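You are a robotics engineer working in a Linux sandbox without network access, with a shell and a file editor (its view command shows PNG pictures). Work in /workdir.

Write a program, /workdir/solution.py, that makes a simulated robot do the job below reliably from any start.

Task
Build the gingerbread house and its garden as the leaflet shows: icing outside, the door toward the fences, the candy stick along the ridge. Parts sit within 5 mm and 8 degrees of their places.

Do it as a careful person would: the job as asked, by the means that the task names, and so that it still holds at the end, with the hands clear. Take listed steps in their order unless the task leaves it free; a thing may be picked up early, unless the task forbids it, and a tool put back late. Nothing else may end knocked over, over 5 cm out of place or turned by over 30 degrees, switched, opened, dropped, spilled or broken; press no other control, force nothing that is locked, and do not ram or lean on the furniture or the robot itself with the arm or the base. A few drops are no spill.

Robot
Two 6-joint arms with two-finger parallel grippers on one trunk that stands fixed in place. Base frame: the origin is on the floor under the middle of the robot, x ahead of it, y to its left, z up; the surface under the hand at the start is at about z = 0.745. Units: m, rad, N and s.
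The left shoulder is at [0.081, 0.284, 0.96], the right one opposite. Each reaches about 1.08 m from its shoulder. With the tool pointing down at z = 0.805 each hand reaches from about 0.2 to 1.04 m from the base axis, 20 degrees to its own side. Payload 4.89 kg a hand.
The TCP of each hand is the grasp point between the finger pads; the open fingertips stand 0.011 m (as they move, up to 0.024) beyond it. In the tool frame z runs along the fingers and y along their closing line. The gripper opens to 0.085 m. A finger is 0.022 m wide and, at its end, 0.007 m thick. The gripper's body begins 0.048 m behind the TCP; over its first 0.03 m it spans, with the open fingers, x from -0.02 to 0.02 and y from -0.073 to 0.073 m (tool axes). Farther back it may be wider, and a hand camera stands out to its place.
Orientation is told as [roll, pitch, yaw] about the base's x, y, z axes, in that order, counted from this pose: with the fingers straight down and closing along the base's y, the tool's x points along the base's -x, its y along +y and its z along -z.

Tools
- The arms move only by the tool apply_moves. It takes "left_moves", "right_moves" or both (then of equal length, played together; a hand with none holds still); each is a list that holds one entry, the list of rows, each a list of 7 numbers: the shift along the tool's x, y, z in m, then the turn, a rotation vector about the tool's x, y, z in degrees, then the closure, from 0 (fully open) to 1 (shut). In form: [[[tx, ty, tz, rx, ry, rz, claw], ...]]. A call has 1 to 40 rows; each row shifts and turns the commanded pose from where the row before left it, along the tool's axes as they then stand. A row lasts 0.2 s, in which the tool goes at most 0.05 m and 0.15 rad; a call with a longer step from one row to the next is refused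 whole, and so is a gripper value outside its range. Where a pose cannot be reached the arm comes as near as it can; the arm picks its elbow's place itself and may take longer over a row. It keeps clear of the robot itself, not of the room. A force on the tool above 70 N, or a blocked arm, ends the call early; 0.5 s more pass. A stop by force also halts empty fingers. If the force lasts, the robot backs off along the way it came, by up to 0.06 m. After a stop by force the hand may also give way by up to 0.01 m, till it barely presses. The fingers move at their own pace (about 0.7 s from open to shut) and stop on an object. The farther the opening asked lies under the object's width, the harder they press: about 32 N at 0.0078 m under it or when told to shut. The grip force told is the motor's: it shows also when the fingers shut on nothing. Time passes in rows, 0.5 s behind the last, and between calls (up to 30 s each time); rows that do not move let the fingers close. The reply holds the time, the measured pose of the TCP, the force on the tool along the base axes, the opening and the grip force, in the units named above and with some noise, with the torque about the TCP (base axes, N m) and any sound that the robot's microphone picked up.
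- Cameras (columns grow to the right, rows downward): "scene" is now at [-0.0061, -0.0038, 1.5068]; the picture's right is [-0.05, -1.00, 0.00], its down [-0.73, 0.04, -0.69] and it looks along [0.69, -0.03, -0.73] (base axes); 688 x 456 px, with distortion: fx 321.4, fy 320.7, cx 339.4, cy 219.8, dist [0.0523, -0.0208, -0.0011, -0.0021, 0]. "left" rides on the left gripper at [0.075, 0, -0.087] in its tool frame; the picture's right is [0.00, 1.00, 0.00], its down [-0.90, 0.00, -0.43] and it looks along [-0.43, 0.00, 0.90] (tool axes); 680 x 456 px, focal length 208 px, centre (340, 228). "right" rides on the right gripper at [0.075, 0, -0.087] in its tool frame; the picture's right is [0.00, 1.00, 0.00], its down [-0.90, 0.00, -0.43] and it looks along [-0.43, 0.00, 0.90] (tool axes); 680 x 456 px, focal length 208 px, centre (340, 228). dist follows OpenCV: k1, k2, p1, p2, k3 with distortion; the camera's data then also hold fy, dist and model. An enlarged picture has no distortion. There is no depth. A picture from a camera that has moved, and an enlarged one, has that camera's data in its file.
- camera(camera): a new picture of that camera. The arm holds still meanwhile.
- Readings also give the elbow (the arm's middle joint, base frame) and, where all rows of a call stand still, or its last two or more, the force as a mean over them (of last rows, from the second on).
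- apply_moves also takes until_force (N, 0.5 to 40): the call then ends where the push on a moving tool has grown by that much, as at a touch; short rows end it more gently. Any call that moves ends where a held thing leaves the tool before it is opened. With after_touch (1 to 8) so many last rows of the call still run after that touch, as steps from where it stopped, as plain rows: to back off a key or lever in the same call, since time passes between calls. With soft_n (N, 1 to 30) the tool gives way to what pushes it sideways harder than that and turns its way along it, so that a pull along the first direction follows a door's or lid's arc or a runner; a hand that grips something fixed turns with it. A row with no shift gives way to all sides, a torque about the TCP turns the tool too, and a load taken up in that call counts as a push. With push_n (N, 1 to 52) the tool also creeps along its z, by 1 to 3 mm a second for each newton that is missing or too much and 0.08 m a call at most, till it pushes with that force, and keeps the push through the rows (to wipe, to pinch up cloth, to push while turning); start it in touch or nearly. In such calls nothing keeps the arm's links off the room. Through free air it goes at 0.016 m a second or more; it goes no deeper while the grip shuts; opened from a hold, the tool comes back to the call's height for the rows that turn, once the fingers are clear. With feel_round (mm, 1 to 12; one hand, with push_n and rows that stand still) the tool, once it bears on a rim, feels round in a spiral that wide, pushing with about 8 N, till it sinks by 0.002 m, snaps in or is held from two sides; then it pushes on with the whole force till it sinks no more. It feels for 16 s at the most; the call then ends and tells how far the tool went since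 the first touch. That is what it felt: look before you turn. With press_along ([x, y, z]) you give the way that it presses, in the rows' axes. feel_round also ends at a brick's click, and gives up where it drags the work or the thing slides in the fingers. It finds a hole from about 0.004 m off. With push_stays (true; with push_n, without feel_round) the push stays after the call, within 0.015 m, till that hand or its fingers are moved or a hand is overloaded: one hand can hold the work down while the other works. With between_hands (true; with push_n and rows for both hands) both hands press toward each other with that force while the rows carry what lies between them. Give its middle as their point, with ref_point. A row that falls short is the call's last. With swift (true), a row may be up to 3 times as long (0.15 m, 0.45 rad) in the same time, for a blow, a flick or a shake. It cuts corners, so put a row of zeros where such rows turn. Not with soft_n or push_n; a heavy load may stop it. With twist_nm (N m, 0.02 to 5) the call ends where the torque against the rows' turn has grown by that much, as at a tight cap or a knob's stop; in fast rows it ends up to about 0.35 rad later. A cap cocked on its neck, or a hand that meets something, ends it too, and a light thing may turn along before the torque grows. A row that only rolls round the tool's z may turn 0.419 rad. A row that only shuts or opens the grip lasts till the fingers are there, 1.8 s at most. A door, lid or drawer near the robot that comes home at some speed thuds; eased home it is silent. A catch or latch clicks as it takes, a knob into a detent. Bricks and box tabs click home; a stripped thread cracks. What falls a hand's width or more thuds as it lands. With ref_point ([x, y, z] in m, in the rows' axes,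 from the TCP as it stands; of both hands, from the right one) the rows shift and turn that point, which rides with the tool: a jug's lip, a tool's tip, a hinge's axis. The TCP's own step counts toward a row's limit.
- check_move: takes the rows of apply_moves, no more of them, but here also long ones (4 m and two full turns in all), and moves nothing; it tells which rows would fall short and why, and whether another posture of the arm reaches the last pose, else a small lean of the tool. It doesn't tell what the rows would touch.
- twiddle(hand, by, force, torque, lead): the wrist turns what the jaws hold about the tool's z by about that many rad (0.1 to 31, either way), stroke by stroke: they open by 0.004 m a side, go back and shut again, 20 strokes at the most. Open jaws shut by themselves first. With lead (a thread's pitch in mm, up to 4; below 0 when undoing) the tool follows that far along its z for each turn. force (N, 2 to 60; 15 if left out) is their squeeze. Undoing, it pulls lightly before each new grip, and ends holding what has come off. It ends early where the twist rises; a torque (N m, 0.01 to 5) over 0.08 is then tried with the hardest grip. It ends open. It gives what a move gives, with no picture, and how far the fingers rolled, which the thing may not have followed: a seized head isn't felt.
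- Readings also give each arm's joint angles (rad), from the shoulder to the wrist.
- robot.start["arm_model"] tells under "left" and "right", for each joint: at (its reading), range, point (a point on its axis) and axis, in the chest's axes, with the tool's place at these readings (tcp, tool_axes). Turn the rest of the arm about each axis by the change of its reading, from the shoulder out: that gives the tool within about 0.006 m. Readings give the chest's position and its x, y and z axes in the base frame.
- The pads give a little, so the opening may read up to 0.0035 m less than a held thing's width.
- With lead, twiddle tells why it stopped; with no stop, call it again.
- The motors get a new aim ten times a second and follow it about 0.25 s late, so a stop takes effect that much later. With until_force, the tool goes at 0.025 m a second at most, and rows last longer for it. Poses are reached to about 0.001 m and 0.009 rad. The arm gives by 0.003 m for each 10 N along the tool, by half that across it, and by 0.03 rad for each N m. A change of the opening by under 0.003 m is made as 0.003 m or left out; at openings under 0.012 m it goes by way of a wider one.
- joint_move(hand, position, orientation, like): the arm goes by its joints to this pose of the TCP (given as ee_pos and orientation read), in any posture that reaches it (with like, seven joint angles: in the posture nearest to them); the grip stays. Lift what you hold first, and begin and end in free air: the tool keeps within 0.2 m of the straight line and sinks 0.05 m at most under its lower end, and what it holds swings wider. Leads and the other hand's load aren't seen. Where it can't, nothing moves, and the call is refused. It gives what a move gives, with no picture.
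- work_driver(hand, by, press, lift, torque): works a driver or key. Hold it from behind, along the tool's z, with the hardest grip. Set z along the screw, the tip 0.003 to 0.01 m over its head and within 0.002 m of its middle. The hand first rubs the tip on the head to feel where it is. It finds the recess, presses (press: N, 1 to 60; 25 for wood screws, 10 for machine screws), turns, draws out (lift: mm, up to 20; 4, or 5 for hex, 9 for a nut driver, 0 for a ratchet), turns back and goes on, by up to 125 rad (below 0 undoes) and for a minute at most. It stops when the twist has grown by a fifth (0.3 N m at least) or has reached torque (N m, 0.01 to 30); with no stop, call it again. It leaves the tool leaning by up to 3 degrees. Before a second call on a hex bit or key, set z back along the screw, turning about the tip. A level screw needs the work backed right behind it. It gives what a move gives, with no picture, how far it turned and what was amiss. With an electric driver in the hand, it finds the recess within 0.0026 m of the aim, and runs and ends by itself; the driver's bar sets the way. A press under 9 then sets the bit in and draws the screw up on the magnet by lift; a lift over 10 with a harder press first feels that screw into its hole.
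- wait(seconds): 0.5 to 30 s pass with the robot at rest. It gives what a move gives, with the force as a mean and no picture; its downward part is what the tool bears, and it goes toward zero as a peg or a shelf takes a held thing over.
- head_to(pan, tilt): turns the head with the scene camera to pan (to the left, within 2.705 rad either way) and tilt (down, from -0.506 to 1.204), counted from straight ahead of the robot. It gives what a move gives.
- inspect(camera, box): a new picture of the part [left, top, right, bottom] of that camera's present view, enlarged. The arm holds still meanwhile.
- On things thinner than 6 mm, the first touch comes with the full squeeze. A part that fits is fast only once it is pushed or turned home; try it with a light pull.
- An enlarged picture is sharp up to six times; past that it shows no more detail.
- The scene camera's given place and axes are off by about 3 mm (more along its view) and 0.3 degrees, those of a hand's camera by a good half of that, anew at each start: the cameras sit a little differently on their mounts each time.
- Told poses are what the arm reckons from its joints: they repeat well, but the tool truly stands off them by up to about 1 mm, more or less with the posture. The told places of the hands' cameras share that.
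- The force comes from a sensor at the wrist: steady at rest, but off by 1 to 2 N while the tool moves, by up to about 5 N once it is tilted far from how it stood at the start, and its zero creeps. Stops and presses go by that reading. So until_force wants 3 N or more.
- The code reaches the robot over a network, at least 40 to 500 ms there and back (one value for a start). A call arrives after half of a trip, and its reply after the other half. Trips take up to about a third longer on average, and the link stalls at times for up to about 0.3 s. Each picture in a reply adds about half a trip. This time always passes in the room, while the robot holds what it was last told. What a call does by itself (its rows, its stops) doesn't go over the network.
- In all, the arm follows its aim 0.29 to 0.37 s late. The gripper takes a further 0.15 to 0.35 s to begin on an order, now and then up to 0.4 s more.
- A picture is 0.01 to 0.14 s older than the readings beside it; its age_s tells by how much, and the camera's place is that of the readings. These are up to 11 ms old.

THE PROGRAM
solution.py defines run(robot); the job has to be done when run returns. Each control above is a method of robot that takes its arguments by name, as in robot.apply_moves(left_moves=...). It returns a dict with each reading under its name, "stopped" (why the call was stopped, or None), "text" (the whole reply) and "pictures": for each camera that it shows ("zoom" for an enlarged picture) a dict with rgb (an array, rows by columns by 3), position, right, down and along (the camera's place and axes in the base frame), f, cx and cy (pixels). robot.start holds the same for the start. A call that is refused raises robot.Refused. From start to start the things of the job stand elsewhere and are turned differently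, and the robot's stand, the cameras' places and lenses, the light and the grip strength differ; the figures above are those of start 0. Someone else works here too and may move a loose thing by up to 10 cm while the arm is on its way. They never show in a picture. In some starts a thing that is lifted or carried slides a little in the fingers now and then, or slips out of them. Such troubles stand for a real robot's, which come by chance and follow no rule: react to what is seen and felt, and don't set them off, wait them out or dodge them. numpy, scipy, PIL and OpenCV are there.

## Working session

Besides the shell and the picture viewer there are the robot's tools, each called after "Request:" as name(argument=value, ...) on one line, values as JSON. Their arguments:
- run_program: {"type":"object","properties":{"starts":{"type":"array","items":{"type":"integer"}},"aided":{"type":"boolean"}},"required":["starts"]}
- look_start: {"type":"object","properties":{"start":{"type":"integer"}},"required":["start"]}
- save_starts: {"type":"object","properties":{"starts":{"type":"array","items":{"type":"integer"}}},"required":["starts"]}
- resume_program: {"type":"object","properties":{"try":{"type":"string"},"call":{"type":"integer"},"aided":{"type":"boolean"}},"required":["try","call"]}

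Start 0 reads:
t: 0.0
left_ee_pos: [0.6115, 0.3682, 1.0935]
left_orientation: [0.0, 0.0, 0.0]
left_ft_force: [0.0, 0.0, 0.0]
left_torque: [0.0, 0.0, 0.0]
left_grip_width: 0.0852
left_grip_force: 0.0
left_joint angles: [-0.15, 0.113, 0.0, 1.578, 1.691, 1.571, -0.15]
left_elbow: [0.109, 0.4201, 1.382]
right_ee_pos: [0.6098, -0.1827, 1.0596]
right_orientation: [0.0, 0.0, 0.0]
right_ft_force: [0.0, 0.0, 0.0]
right_torque: [0.0, 0.0, 0.0]
right_grip_width: 0.0852
right_grip_force: 0.1
right_joint angles: [0.182, 0.234, 0.0, 1.52, 1.754, 1.571, 0.182]
right_elbow: [0.156, -0.395, 1.373]
chest position: [0.0, -0.0001, 0.9599]
chest axes: [[1.0, -0.0002, 0.0], [0.0002, 1.0, 0.0], [0.0, 0.0, 1.0]]
head pan, tilt: [-0.047, 0.813]
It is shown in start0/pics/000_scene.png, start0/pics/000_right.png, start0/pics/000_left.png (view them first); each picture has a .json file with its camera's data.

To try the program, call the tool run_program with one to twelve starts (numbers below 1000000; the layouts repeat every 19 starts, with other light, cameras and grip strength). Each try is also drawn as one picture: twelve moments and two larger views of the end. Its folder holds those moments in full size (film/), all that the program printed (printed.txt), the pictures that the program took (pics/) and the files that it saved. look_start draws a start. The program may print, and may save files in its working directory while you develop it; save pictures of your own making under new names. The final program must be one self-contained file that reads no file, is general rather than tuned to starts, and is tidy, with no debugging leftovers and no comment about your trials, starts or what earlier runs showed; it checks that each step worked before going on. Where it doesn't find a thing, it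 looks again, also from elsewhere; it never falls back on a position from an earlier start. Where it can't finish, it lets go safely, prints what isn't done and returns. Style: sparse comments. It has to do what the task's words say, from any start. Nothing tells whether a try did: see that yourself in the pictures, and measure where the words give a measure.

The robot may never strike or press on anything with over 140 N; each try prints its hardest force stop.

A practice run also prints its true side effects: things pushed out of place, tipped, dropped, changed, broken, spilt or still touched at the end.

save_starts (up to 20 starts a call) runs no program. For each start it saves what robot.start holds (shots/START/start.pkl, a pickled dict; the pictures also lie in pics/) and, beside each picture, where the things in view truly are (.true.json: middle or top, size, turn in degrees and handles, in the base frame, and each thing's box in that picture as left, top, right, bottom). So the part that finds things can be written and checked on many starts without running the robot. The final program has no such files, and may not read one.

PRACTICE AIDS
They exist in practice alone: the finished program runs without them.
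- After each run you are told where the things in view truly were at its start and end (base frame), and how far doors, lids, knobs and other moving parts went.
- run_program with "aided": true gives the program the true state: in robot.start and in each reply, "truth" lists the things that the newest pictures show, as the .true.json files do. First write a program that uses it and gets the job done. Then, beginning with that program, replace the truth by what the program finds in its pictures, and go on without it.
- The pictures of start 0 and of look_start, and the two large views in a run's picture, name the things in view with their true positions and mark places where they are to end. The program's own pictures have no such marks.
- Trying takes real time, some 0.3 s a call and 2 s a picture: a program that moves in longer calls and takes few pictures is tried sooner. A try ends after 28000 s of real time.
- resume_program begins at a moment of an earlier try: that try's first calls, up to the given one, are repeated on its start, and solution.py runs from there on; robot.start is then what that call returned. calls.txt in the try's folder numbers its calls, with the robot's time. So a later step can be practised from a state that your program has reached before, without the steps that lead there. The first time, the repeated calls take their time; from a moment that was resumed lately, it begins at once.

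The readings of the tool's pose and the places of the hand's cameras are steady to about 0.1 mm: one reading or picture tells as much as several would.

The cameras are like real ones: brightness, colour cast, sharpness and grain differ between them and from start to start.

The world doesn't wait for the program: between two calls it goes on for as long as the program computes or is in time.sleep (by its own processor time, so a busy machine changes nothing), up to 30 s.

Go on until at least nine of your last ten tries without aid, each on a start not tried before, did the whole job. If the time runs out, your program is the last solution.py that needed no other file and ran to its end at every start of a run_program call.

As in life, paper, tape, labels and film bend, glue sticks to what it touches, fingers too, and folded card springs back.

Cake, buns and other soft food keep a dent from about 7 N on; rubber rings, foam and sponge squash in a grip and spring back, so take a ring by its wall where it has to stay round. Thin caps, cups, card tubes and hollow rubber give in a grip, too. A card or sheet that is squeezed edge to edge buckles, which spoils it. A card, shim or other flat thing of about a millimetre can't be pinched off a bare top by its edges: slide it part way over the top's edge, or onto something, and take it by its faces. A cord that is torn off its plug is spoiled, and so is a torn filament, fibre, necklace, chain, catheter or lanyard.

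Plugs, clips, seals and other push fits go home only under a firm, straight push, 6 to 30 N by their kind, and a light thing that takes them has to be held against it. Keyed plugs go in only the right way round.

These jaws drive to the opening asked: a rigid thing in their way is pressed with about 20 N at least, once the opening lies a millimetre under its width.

```bash
cd /workdir; ls -laR . | head -50; cat start0/pics/*.json; nproc; free -g; python3 -c "import cv2, scipy, numpy; print(cv2.__version__, scipy.__version__, numpy.__version__)"; pip list 2>/dev/null
```

```text
.:
total 16
drwxr-xr-x  4 agent agent 4096 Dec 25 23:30 .
drwxr-xr-x 22 root  root  4096 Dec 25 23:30 ..
drwxr-xr-x  2 agent agent 4096 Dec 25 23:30 pics
drwxr-xr-x  3 agent agent 4096 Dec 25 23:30 start0

./pics:
total 8
drwxr-xr-x 2 agent agent 4096 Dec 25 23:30 .
drwxr-xr-x 4 agent agent 4096 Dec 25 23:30 ..

./start0:
total 12
drwxr-xr-x 3 agent agent 4096 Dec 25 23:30 .
drwxr-xr-x 4 agent agent 4096 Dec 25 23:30 ..
drwxr-xr-x 2 agent agent 4096 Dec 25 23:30 pics

./start0/pics:
total 1364
drwxr-xr-x 2 agent agent   4096 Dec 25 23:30 .
drwxr-xr-x 3 agent agent   4096 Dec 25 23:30 ..
-rw-r--r-- 1 agent agent    197 Jan  1  1970 000_left.json
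-rw-r--r-- 1 agent agent 457542 Jan  1  1970 000_left.png
-rw-r--r-- 1 agent agent    193 Jan  1  1970 000_right.json
-rw-r--r-- 1 agent agent 440530 Jan  1  1970 000_right.png
-rw-r--r-- 1 agent agent    280 Jan  1  1970 000_scene.json
-rw-r--r-- 1 agent agent 471065 Jan  1  1970 000_scene.png
{"position": [0.5357, 0.3673, 1.1809], "right": [0.0008, 1.0, -0.0006], "down": [0.9023, -0.0005, 0.4311], "along": [0.4311, -0.0009, -0.9023], "f": 208.0, "cx": 340.0, "cy": 228.0, "age_s": 0.031}{"position": [0.5347, -0.1836, 1.1481], "right": [0.0002, 1.0, -0.0002], "down": [0.903, -0.0, 0.4298], "along": [0.4298, -0.0003, -0.903], "f": 208.0, "cx": 340.0, "cy": 228.0, "age_s": 0.029}{"position": [-0.0061, -0.0038, 1.5068], "right": [-0.0481, -0.9988, 0.0], "down": [-0.7257, 0.035, -0.6871], "along": [0.6863, -0.0331, -0.7265], "f": 321.4, "cx": 339.4, "cy": 219.8, "fy": 320.7, "dist": [0.0523, -0.0208, -0.0011, -0.0021, 0], "model": "radial", "age_s": 0.054}2
               total        used        free      shared  buff/cache   available
Mem:               3           0           3           0           0           3
Swap:              0           0           0
4.12.0 1.16.1 2.3.5
```

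View /workdir/start0/pics/000_scene.png

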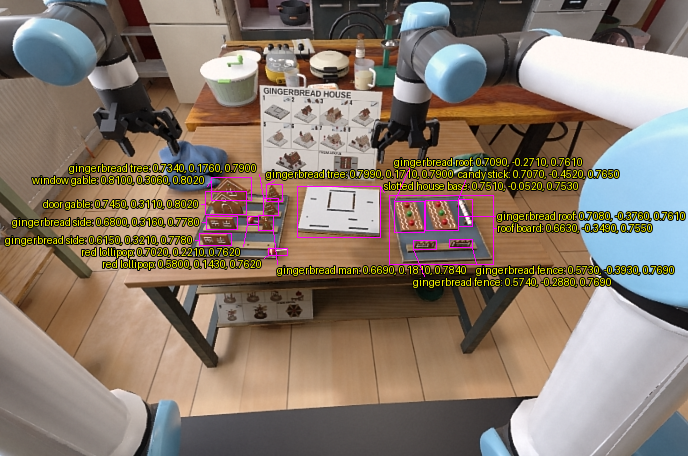

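View /workdir/start0/pics/000_right.png

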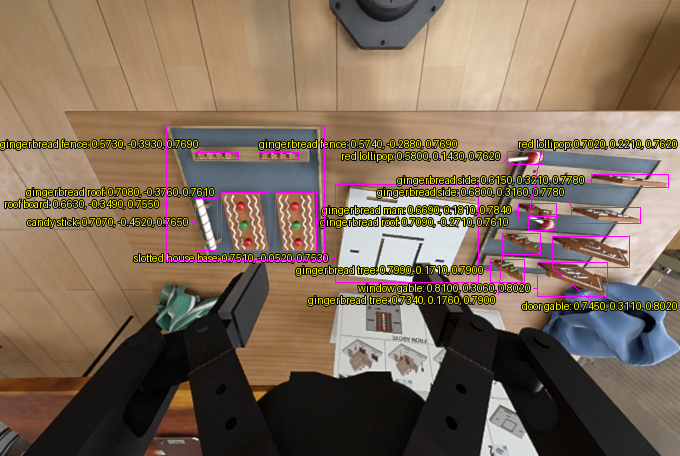

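View /workdir/start0/pics/000_left.png

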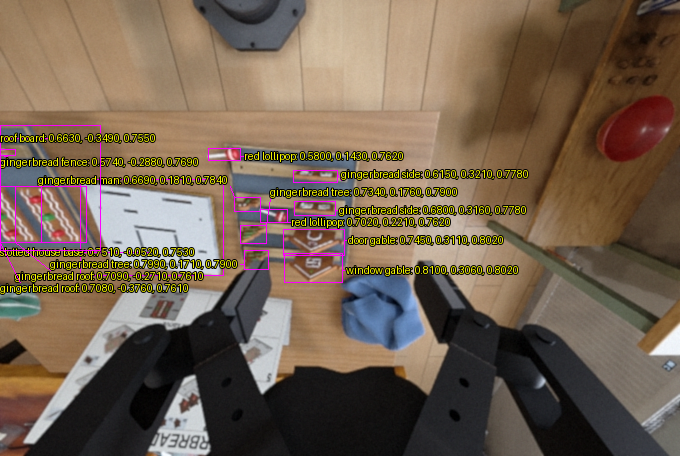

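Request:
save_starts(starts=[0,1,2,3,4,5,6,7,8,9,10,11,12,13,14,15,16,17,18])

```text
shots/0: start.pkl, pics/000_scene.true.json, pics/000_right.true.json, pics/000_left.true.json
shots/1: start.pkl, pics/000_scene.true.json, pics/000_right.true.json, pics/000_left.true.json
shots/2: start.pkl, pics/000_scene.true.json, pics/000_right.true.json, pics/000_left.true.json
shots/3: start.pkl, pics/000_scene.true.json, pics/000_right.true.json, pics/000_left.true.json
shots/4: start.pkl, pics/000_scene.true.json, pics/000_right.true.json, pics/000_left.true.json
shots/5: start.pkl, pics/000_scene.true.json, pics/000_right.true.json, pics/000_left.true.json
shots/6: start.pkl, pics/000_scene.true.json, pics/000_right.true.json, pics/000_left.true.json
shots/7: start.pkl, pics/000_scene.true.json, pics/000_right.true.json, pics/000_left.true.json
shots/8: start.pkl, pics/000_scene.true.json, pics/000_right.true.json, pics/000_left.true.json
shots/9: start.pkl, pics/000_scene.true.json, pics/000_right.true.json, pics/000_left.true.json
shots/10: start.pkl, pics/000_scene.true.json, pics/000_right.true.json, pics/000_left.true.json
shots/11: start.pkl, pics/000_scene.true.json, pics/000_right.true.json, pics/000_left.true.json
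shots/12: start.pkl, pics/000_scene.true.json, pics/000_right.true.json, pics/000_left.true.json
shots/13: start.pkl, pics/000_scene.true.json, pics/000_right.true.json, pics/000_left.true.json
shots/14: start.pkl, pics/000_scene.true.json, pics/000_right.true.json, pics/000_left.true.json
shots/15: start.pkl, pics/000_scene.true.json, pics/000_right.true.json, pics/000_left.true.json
shots/16: start.pkl, pics/000_scene.true.json, pics/000_right.true.json, pics/000_left.true.json
shots/17: start.pkl, pics/000_scene.true.json, pics/000_right.true.json, pics/000_left.true.json
shots/18: start.pkl, pics/000_scene.true.json, pics/000_right.true.json, pics/000_left.true.json
```

```bash
cd /workdir; cat > solution.py <<'E'
import numpy as np
def run(robot):
    s=robot.start
    print({k:v for k,v in s.items() if k not in('pictures',)})
    for box in ([250,80,390,175],[255,95,325,135],[315,95,385,135],[255,120,325,160],[315,120,385,160],[290,140,370,180],[285,175,395,245],[190,170,300,265],[385,185,500,270]):
        r=robot.inspect(camera='scene',box=box)
        print(r['text'])
        print({k:(v.shape if k=='rgb' else v) for k,v in r['pictures']['zoom'].items()})
E
```

```text
(no output)
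```

Request:
run_program(starts=[0], aided=true)

```text
start 0: the program ran to its end; ended at 6 s after 9 calls; force stops 0; side effects: none; picture: runs/002_start0/film.png
truly, at the start (base frame, m): slotted house base middle [0.751, -0.052, 0.753], turned -98.0 degrees; door gable middle [0.745, 0.311, 0.802], turned -94.0 degrees; window gable middle [0.81, 0.306, 0.802], turned -94.0 degrees; gingerbread side middle [0.68, 0.316, 0.778], turned -94.0 degrees; gingerbread side middle [0.615, 0.321, 0.778], turned -94.0 degrees; gingerbread tree middle [0.799, 0.171, 0.79], turned -94.0 degrees; gingerbread tree middle [0.734, 0.176, 0.79], turned -94.0 degrees; red lollipop middle [0.702, 0.221, 0.762], turned 159.0 degrees; red lollipop middle [0.58, 0.143, 0.762], turned -174.0 degrees; gingerbread man middle [0.669, 0.181, 0.784], turned -94.0 degrees; gingerbread fence middle [0.574, -0.288, 0.769], turned -90.0 degrees; gingerbread fence middle [0.573, -0.393, 0.769], turned -90.0 degrees; gingerbread roof middle [0.709, -0.271, 0.761], turned -90.0 degrees; gingerbread roof middle [0.708, -0.376, 0.761], turned -90.0 degrees; candy stick middle [0.707, -0.452, 0.765], turned -90.0 degrees; roof board middle [0.663, -0.349, 0.755], turned -90.0 degrees
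truly, at the end (base frame, m): slotted house base middle [0.751, -0.052, 0.753], turned -98.0 degrees; door gable middle [0.745, 0.311, 0.802], turned -94.0 degrees; window gable middle [0.81, 0.306, 0.802], turned -94.0 degrees; gingerbread side middle [0.68, 0.316, 0.778], turned -94.0 degrees; gingerbread side middle [0.615, 0.321, 0.778], turned -94.0 degrees; gingerbread tree middle [0.799, 0.171, 0.79], turned -94.0 degrees; gingerbread tree middle [0.734, 0.176, 0.79], turned -94.0 degrees; red lollipop middle [0.702, 0.221, 0.762], turned 159.0 degrees; red lollipop middle [0.58, 0.143, 0.762], turned -174.0 degrees; gingerbread man middle [0.669, 0.181, 0.784], turned -94.0 degrees; gingerbread fence middle [0.574, -0.288, 0.769], turned -90.0 degrees; gingerbread fence middle [0.573, -0.393, 0.769], turned -90.0 degrees; gingerbread roof middle [0.709, -0.271, 0.761], turned -90.0 degrees; gingerbread roof middle [0.708, -0.376, 0.761], turned -90.0 degrees; candy stick middle [0.707, -0.452, 0.765], turned -90.0 degrees; roof board middle [0.663, -0.349, 0.755], turned -90.0 degrees
: 666.9, 'age_s': 0.047, 'rgb': (452, 688, 3)}
9.92 times; it has an f, cx and cy of its own
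{'position': array([-0.0061, -0.0039,  1.5068]), 'right': array([-0.0479, -0.9989,  0.    ]), 'down': array([-0.7257,  0.0348, -0.6871]), 'along': array([ 0.6863, -0.0329, -0.7265]), 'f': 3188.5, 'cx': 828.9, 'cy': 1258.8, 'age_s': 0.054, 'rgb': (452, 688, 3)}
9.87 times; it has an f, cx and cy of its own
{'position': array([-0.0061, -0.0038,  1.5068]), 'right': array([-0.0479, -0.9989,  0.    ]), 'down': array([-0.7257,  0.0348, -0.6871]), 'along': array([ 0.6863, -0.0329, -0.7265]), 'f': 3173.5, 'cx': 239.3, 'cy': 1255.6, 'age_s': 0.047, 'rgb': (452, 688, 3)}
9.90 times; it has an f, cx and cy of its own
{'position': array([-0.0061, -0.0038,  1.5068]), 'right': array([-0.0479, -0.9989,  0.    ]), 'down': array([-0.7257,  0.0348, -0.6871]), 'along': array([ 0.6863, -0.0329, -0.7265]), 'f': 3181.0, 'cx': 828.6, 'cy': 1012.5, 'age_s': 0.051, 'rgb': (452, 688, 3)}
9.85 times; it has an f, cx and cy of its own
{'position': array([-0.0061, -0.0039,  1.5068]), 'right': array([-0.0479, -0.9989,  0.    ]), 'down': array([-0.7257,  0.0348, -0.6871]), 'along': array([ 0.6863, -0.0329, -0.7265]), 'f': 3166.0, 'cx': 239.5, 'cy': 1010.0, 'age_s': 0.031, 'rgb': (452, 688, 3)}
8.62 times; it has an f, cx and cy of its own
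{'position': array([-0.0061, -0.0038,  1.5068]), 'right': array([-0.0479, -0.9989,  0.    ]), 'down': array([-0.7257,  0.0348, -0.6871]), 'along': array([ 0.6863, -0.0329, -0.7265]), 'f': 2771.5, 'cx': 424.3, 'cy': 740.8, 'age_s': 0.038, 'rgb': (452, 688, 3)}
6.27 times; it has an f, cx and cy of its own
{'position': array([-0.0061, -0.0039,  1.5068]), 'right': array([-0.0479, -0.9989,  0.    ]), 'down': array([-0.7257,  0.0348, -0.6871]), 'along': array([ 0.6863, -0.0329, -0.7265]), 'f': 2014.3, 'cx': 339.8, 'cy': 287.6, 'age_s': 0.041, 'rgb': (452, 688, 3)}
4.77 times; it has an f, cx and cy of its own
{'position': array([-0.0061, -0.0038,  1.5068]), 'right': array([-0.0479, -0.9989,  0.    ]), 'down': array([-0.7257,  0.0348, -0.6871]), 'along': array([ 0.6863, -0.0329, -0.7265]), 'f': 1531.8, 'cx': 788.9, 'cy': 236.8, 'age_s': 0.042, 'rgb': (452, 688, 3)}
5.31 times; it has an f, cx and cy of its own
{'position': array([-0.0061, -0.0039,  1.5068]), 'right': array([-0.0479, -0.9989,  0.    ]), 'down': array([-0.7257,  0.0348, -0.6871]), 'along': array([ 0.6863, -0.0329, -0.7265]), 'f': 1707.7, 'cx': -200.1, 'cy': 185.0, 'age_s': 0.035, 'rgb': (452, 688, 3)}
```

```bash
cd /workdir; ls -R runs | head -60; head -c 7000 runs/002_start0/printed.txt; echo; cat shots/0/pics/000_scene.true.json
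```

```text
runs:
002_start0

runs/002_start0:
calls.txt
film
film.png
pics
printed.txt
solution.py

runs/002_start0/film:
00_0s.png
01_0s.png
02_0s.png
03_5s.png
04_5s.png
05_5s.png
06_5s.png
07_5s.png
08_5s.png
09_6s.png
10_6s.png
11_6s.png

runs/002_start0/pics:
000_left.json
000_left.png
000_right.json
000_right.png
000_scene.json
000_scene.png
001_zoom.json
001_zoom.png
002_zoom.json
002_zoom.png
003_zoom.json
003_zoom.png
004_zoom.json
004_zoom.png
005_zoom.json
005_zoom.png
006_zoom.json
006_zoom.png
007_zoom.json
007_zoom.png
008_zoom.json
008_zoom.png
010_zoom.json
010_zoom.png
{'stopped': None, 'text': 't: 0.0\nleft_ee_pos: [0.6115, 0.3682, 1.0935]\nleft_orientation: [0.0, 0.0, 0.0]\nleft_ft_force: [0.0, 0.0, 0.0]\nleft_torque: [0.0, 0.0, 0.0]\nleft_grip_width: 0.0852\nleft_grip_force: 0.0\nleft_joint angles: [-0.15, 0.113, 0.0, 1.578, 1.691, 1.571, -0.15]\nleft_elbow: [0.109, 0.4201, 1.382]\nright_ee_pos: [0.6098, -0.1827, 1.0596]\nright_orientation: [0.0, 0.0, 0.0]\nright_ft_force: [0.0, 0.0, 0.0]\nright_torque: [0.0, 0.0, 0.0]\nright_grip_width: 0.0852\nright_grip_force: 0.1\nright_joint angles: [0.182, 0.234, 0.0, 1.52, 1.754, 1.571, 0.182]\nright_elbow: [0.156, -0.395, 1.373]\nchest position: [0.0, -0.0001, 0.9599]\nchest axes: [[1.0, -0.0002, 0.0], [0.0002, 1.0, 0.0], [0.0, 0.0, 1.0]]\nhead pan, tilt: [-0.047, 0.813]', 't': 0.0, 'left_ee_pos': [0.6115, 0.3682, 1.0935], 'left_orientation': [0.0, 0.0, 0.0], 'left_ft_force': [0.0, 0.0, 0.0], 'left_torque': [0.0, 0.0, 0.0], 'left_grip_width': 0.0852, 'left_grip_force': 0.0, 'left_joint angles': [-0.15, 0.113, 0.0, 1.578, 1.691, 1.571, -0.15], 'left_elbow': [0.109, 0.4201, 1.382], 'right_ee_pos': [0.6098, -0.1827, 1.0596], 'right_orientation': [0.0, 0.0, 0.0], 'right_ft_force': [0.0, 0.0, 0.0], 'right_torque':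 [0.0, 0.0, 0.0], 'right_grip_width': 0.0852, 'right_grip_force': 0.1, 'right_joint angles': [0.182, 0.234, 0.0, 1.52, 1.754, 1.571, 0.182], 'right_elbow': [0.156, -0.395, 1.373], 'chest position': [0.0, -0.0001, 0.9599], 'chest axes': [[1.0, -0.0002, 0.0], [0.0002, 1.0, 0.0], [0.0, 0.0, 1.0]], 'head pan, tilt': [-0.047, 0.813], 'truth': [{'name': 'slotted house base', 'centre': [0.751, -0.052, 0.753], 'size': [0.26, 0.21, 0.016], 'yaw': -98.0, 'tilt': 0, 'foot_top_z': [0.745, 0.761]}, {'name': 'door gable', 'centre': [0.745, 0.311, 0.802], 'size': [0.129, 0.007, 0.103], 'yaw': -94.0, 'tilt': 0, 'foot_top_z': [0.751, 0.854]}, {'name': 'window gable', 'centre': [0.81, 0.306, 0.802], 'size': [0.129, 0.007, 0.103], 'yaw': -94.0, 'tilt': 0, 'foot_top_z': [0.751, 0.854]}, {'name': 'gingerbread side', 'centre': [0.68, 0.316, 0.778], 'size': [0.078, 0.007, 0.055], 'yaw': -94.0, 'tilt': 0, 'foot_top_z': [0.751, 0.806]}, {'name': 'gingerbread side', 'centre': [0.615, 0.321, 0.778], 'size': [0.078, 0.007, 0.055], 'yaw': -94.0, 'tilt': 0, 'foot_top_z': [0.751, 0.806]}, {'name': 'gingerbread tree', 'centre': [0.799, 0.171, 0.79], 'size': [0.05, 0.007, 0.078], 'yaw': -94.0, 'tilt': 0, 'foot_top_z': [0.751, 0.829]}, {'name': 'gingerbread tree', 'centre': [0.734, 0.176, 0.79], 'size': [0.05, 0.007, 0.078], 'yaw': -94.0, 'tilt': 0, 'foot_top_z': [0.751, 0.829]}, {'name': 'red lollipop', 'centre': [0.702, 0.221, 0.762], 'size': [0.021, 0.021, 0.058], 'yaw': 159.0, 'tilt': 93, 'foot_top_z': [0.749, 0.775]}, {'name': 'red lollipop', 'centre': [0.58, 0.143, 0.762], 'size': [0.021, 0.021, 0.058], 'yaw': -174.0, 'tilt': 93, 'foot_top_z': [0.749, 0.775]}, {'name': 'gingerbread man', 'centre': [0.669, 0.181, 0.784], 'size': [0.046, 0.007, 0.067], 'yaw': -94.0, 'tilt': 0, 'foot_top_z': [0.751, 0.818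]}, {'name': 'gingerbread fence', 'centre': [0.574, -0.288, 0.769], 'size': [0.06, 0.007, 0.037], 'yaw': -90.0, 'tilt': 0, 'foot_top_z': [0.751, 0.788]}, {'name': 'gingerbread fence', 'centre': [0.573, -0.393, 0.769], 'size': [0.06, 0.007, 0.037], 'yaw': -90.0, 'tilt': 0, 'foot_top_z': [0.751, 0.788]}, {'name': 'gingerbread roof', 'centre': [0.709, -0.271, 0.761], 'size': [0.073, 0.13, 0.021], 'yaw': -90.0, 'tilt': 0, 'foot_top_z': [0.751, 0.772]}, {'name': 'gingerbread roof', 'centre': [0.708, -0.376, 0.761], 'size': [0.073, 0.13, 0.021], 'yaw': -90.0, 'tilt': 0, 'foot_top_z': [0.751, 0.772]}, {'name': 'candy stick', 'centre': [0.707, -0.452, 0.765], 'size': [0.012, 0.11, 0.012], 'yaw': -90.0, 'tilt': 0, 'foot_top_z': [0.759, 0.771]}, {'name': 'roof board', 'centre': [0.663, -0.349, 0.755], 'size': [0.26, 0.27, 0.02], 'yaw': -90.0, 'tilt': 0, 'foot_top_z': [0.745, 0.765]}], 'arm_model': {'left': {'at': [-0.15062, 0.11292, 0.0, 1.5776, 1.69157, 1.5708, -0.15062], 'range': [[-2.96706, 2.96706], [-1.65806, 1.95477], [0.0, 0.0], [0.03491, 2.86234], [-1.15192, 4.76475], [-2.96706, 2.96706], [-3.05433, 3.05433]], 'point': [[0.06, 0.42, 0.0], [0.0807, 0.2836, 0.0], [0.0807, 0.2836, 0.0], [0.1084, 0.4203, 0.4223], [0.4932, 0.4787, 0.3754], [0.5123, 0.3531, 0.3754], [0.6112, 0.3682, 0.2755]], 'axis': [[0.0, 0.0, -1.0], [-0.1501, 0.9887, 0.0], [0.0, 0.0, 0.0], [-0.1501, 0.9887, 0.0], [0.1501, -0.9887, 0.0], [0.9887, 0.1501, 0.0009], [-0.0008, -0.0002, 1.0]], 'slides': [False, False, False, False, False, False, False], 'tcp': [0.6113, 0.3682, 0.1335], 'tool_axes': [[-1.0, -0.0001, -0.0008], [-0.0001, 1.0, 0.0002], [0.0008, 0.0002, -1.0]]}, 'right': {'at': [0.18169, 0.23405, 0.0, 1.52053, 1.75406, 1.57027, 0.18099], 'range': [[-2.96706, 2.96706], [-1.65806, 1.95477], [0.0, 0.0], [0.03491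, 2.86234], [-1.15192, 4.76475], [-2.96706, 2.96706], [-3.05433, 3.05433]], 'point': [[0.06, -0.42, 0.0], [0.0351, -0.2843, 0.0], [0.0351, -0.2843, 0.0], [0.1557, -0.3953, 0.4134], [0.5348, -0.3256, 0.3417], [0.5118, -0.2007, 0.3417], [0.6101, -0.1826, 0.2417]], 'axis': [[0.0, 0.0, 1.0], [-0.1808, 0.9835, 0.0], [0.0, 0.0, 0.0], [-0.1808, 0.9835, 0.0], [0.1808, -0.9835, 0.0], [-0.9835, -0.1808, 0.0006], [-0.0007, 0.0004, -1.0]], 'slides': [False, False, False, False, False, False, False], 'tcp': [0.61, -0.1825, 0.0996], 'tool_axes': [[-1.0, -0.0007, 0.0007], [-0.0007, 1.0, 0.0005], [-0.0007, 0.0004, -1.0]]}}}
4.81 times; it has an f, cx and cy of its own
{'position': array([-0.0061, -0.0039,  1.5068]), 'right': array([-0.0479, -0.9989,  0.    ]), 'down': array([-0.7257,  0.0348, -0.6871]), 'along': array([ 0.6863, -0.0329, -0.7265]), 'f': 1546.5, 'cx': 435.8, 'cy': 666.9, 'age_s': 0.047, 'rgb': (452, 688, 3)}
9.92 times; it has an f, cx and cy of its own
{'position': array([-0.0061, -0.0039,  1.5068]), 'right': array([-0.0479, -0.9989,  0.    ]), 'down': array([-0.7257,  0.0348, -0.6871]), 'along': array([ 0.6863, -0.0329, -0.7265]), 'f': 3188.5, 'cx': 828.9, 'cy': 1258.8, 'age_s': 0.054, 'rgb': (452, 688, 3)}
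9.87 times; it has an f, cx and cy of its own
{'position': array([-0.0061, -0.0038,  1.5068]), 'right': array([-0.0479, -0.9989,  0.    ]), 'down': array([-0.7257,  0.0348, -0.6871]), 'along': array([ 0.6863, -0.0329, -0.7265]), 'f': 3173.5, 'cx': 239.3, 'cy': 1255.6, 'age_s': 0.047, 'rgb': (452, 688, 3)}
9.90 times; it has an f, cx and cy of its own
{'position': array([-0.0061, -0.0038,  1.5068]), 'right': array([-0.0479, -0.9989,  0.    ]), 'down': array([-0.7257,  0.0348, -0.6871]), 'along': array([ 0.6863, -0.0329, -0.7265]), 'f': 3181.0, 'cx': 828.6, 'cy': 1012.5, 'age_s': 0.051, 'rgb': (452, 688, 3)}
9.85 times; it has an f, cx and cy of its own
{'position': array([-0.0061, -0.0039,  1.5068]), 'right': array([-0.0479, -0.9989,  0.    ]), 'down': array([-0.7257,  0.0348, -0.6871]), 'along': array([ 0.6863, -0.0329, -0.7265]), 'f': 3166.0, 'cx': 239.5, 'cy': 1010.0, 'age_s': 0.031, 'rgb': (452, 688, 3)}
8.62 times; it has an f, cx and
{"time_s": 0.0, "things": [{"name": "slotted house base", "centre": [0.751, -0.052, 0.753], "size": [0.26, 0.21, 0.016], "yaw": -98.0, "tilt": 0, "foot_top_z": [0.745, 0.761], "box": [297, 186, 380, 237]}, {"name": "door gable", "centre": [0.745, 0.311, 0.802], "size": [0.129, 0.007, 0.103], "yaw": -94.0, "tilt": 0, "foot_top_z": [0.751, 0.854], "box": [205, 191, 246, 214]}, {"name": "window gable", "centre": [0.81, 0.306, 0.802], "size": [0.129, 0.007, 0.103], "yaw": -94.0, "tilt": 0, "foot_top_z": [0.751, 0.854], "box": [211, 177, 251, 200]}, {"name": "gingerbread side", "centre": [0.68, 0.316, 0.778], "size": [0.078, 0.007, 0.055], "yaw": -94.0, "tilt": 0, "foot_top_z": [0.751, 0.806], "box": [206, 216, 237, 229]}, {"name": "gingerbread side", "centre": [0.615, 0.321, 0.778], "size": [0.078, 0.007, 0.055], "yaw": -94.0, "tilt": 0, "foot_top_z":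 [0.751, 0.806], "box": [199, 233, 231, 245]}, {"name": "gingerbread tree", "centre": [0.799, 0.171, 0.79], "size": [0.05, 0.007, 0.078], "yaw": -94.0, "tilt": 0, "foot_top_z": [0.751, 0.829], "box": [266, 184, 282, 201]}, {"name": "gingerbread tree", "centre": [0.734, 0.176, 0.79], "size": [0.05, 0.007, 0.078], "yaw": -94.0, "tilt": 0, "foot_top_z": [0.751, 0.829], "box": [263, 198, 278, 215]}, {"name": "red lollipop", "centre": [0.702, 0.221, 0.762], "size": [0.021, 0.021, 0.058], "yaw": 159.0, "tilt": 93, "foot_top_z": [0.749, 0.775], "box": [247, 216, 258, 224]}, {"name": "red lollipop", "centre": [0.58, 0.143, 0.762], "size": [0.021, 0.021, 0.058], "yaw": -174.0, "tilt": 93, "foot_top_z": [0.749, 0.775], "box": [268, 248, 287, 255]}, {"name": "gingerbread man", "centre": [0.669, 0.181, 0.784], "size": [0.046, 0.007, 0.067], "yaw": -94.0, "tilt": 0, "foot_top_z": [0.751, 0.818], "box": [258, 215, 273, 230]}, {"name": "gingerbread fence", "centre": [0.574, -0.288, 0.769], "size": [0.06, 0.007, 0.037], "yaw": -90.0, "tilt": 0, "foot_top_z": [0.751, 0.788], "box": [413, 240, 436, 249]}, {"name": "gingerbread fence", "centre": [0.573, -0.393, 0.769], "size": [0.06, 0.007, 0.037], "yaw": -90.0, "tilt": 0, "foot_top_z": [0.751, 0.788], "box": [449, 239, 472, 247]}, {"name": "gingerbread roof", "centre": [0.709, -0.271, 0.761], "size": [0.073, 0.13, 0.021], "yaw": -90.0, "tilt": 0, "foot_top_z": [0.751, 0.772], "box": [394, 201, 424, 232]}, {"name": "gingerbread roof", "centre": [0.708, -0.376, 0.761], "size": [0.073, 0.13, 0.021], "yaw": -90.0, "tilt": 0, "foot_top_z": [0.751, 0.772], "box": [425, 200, 458, 230]}, {"name": "candy stick", "centre": [0.707, -0.452, 0.765], "size": [0.012, 0.11, 0.012], "yaw": -90.0, "tilt": 0, "foot_top_z": [0.759, 0.771], "box": [458, 199,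 472, 226]}, {"name": "roof board", "centre": [0.663, -0.349, 0.755], "size": [0.26, 0.27, 0.02], "yaw": -90.0, "tilt": 0, "foot_top_z": [0.745, 0.765], "box": [389, 195, 493, 264]}]}
```

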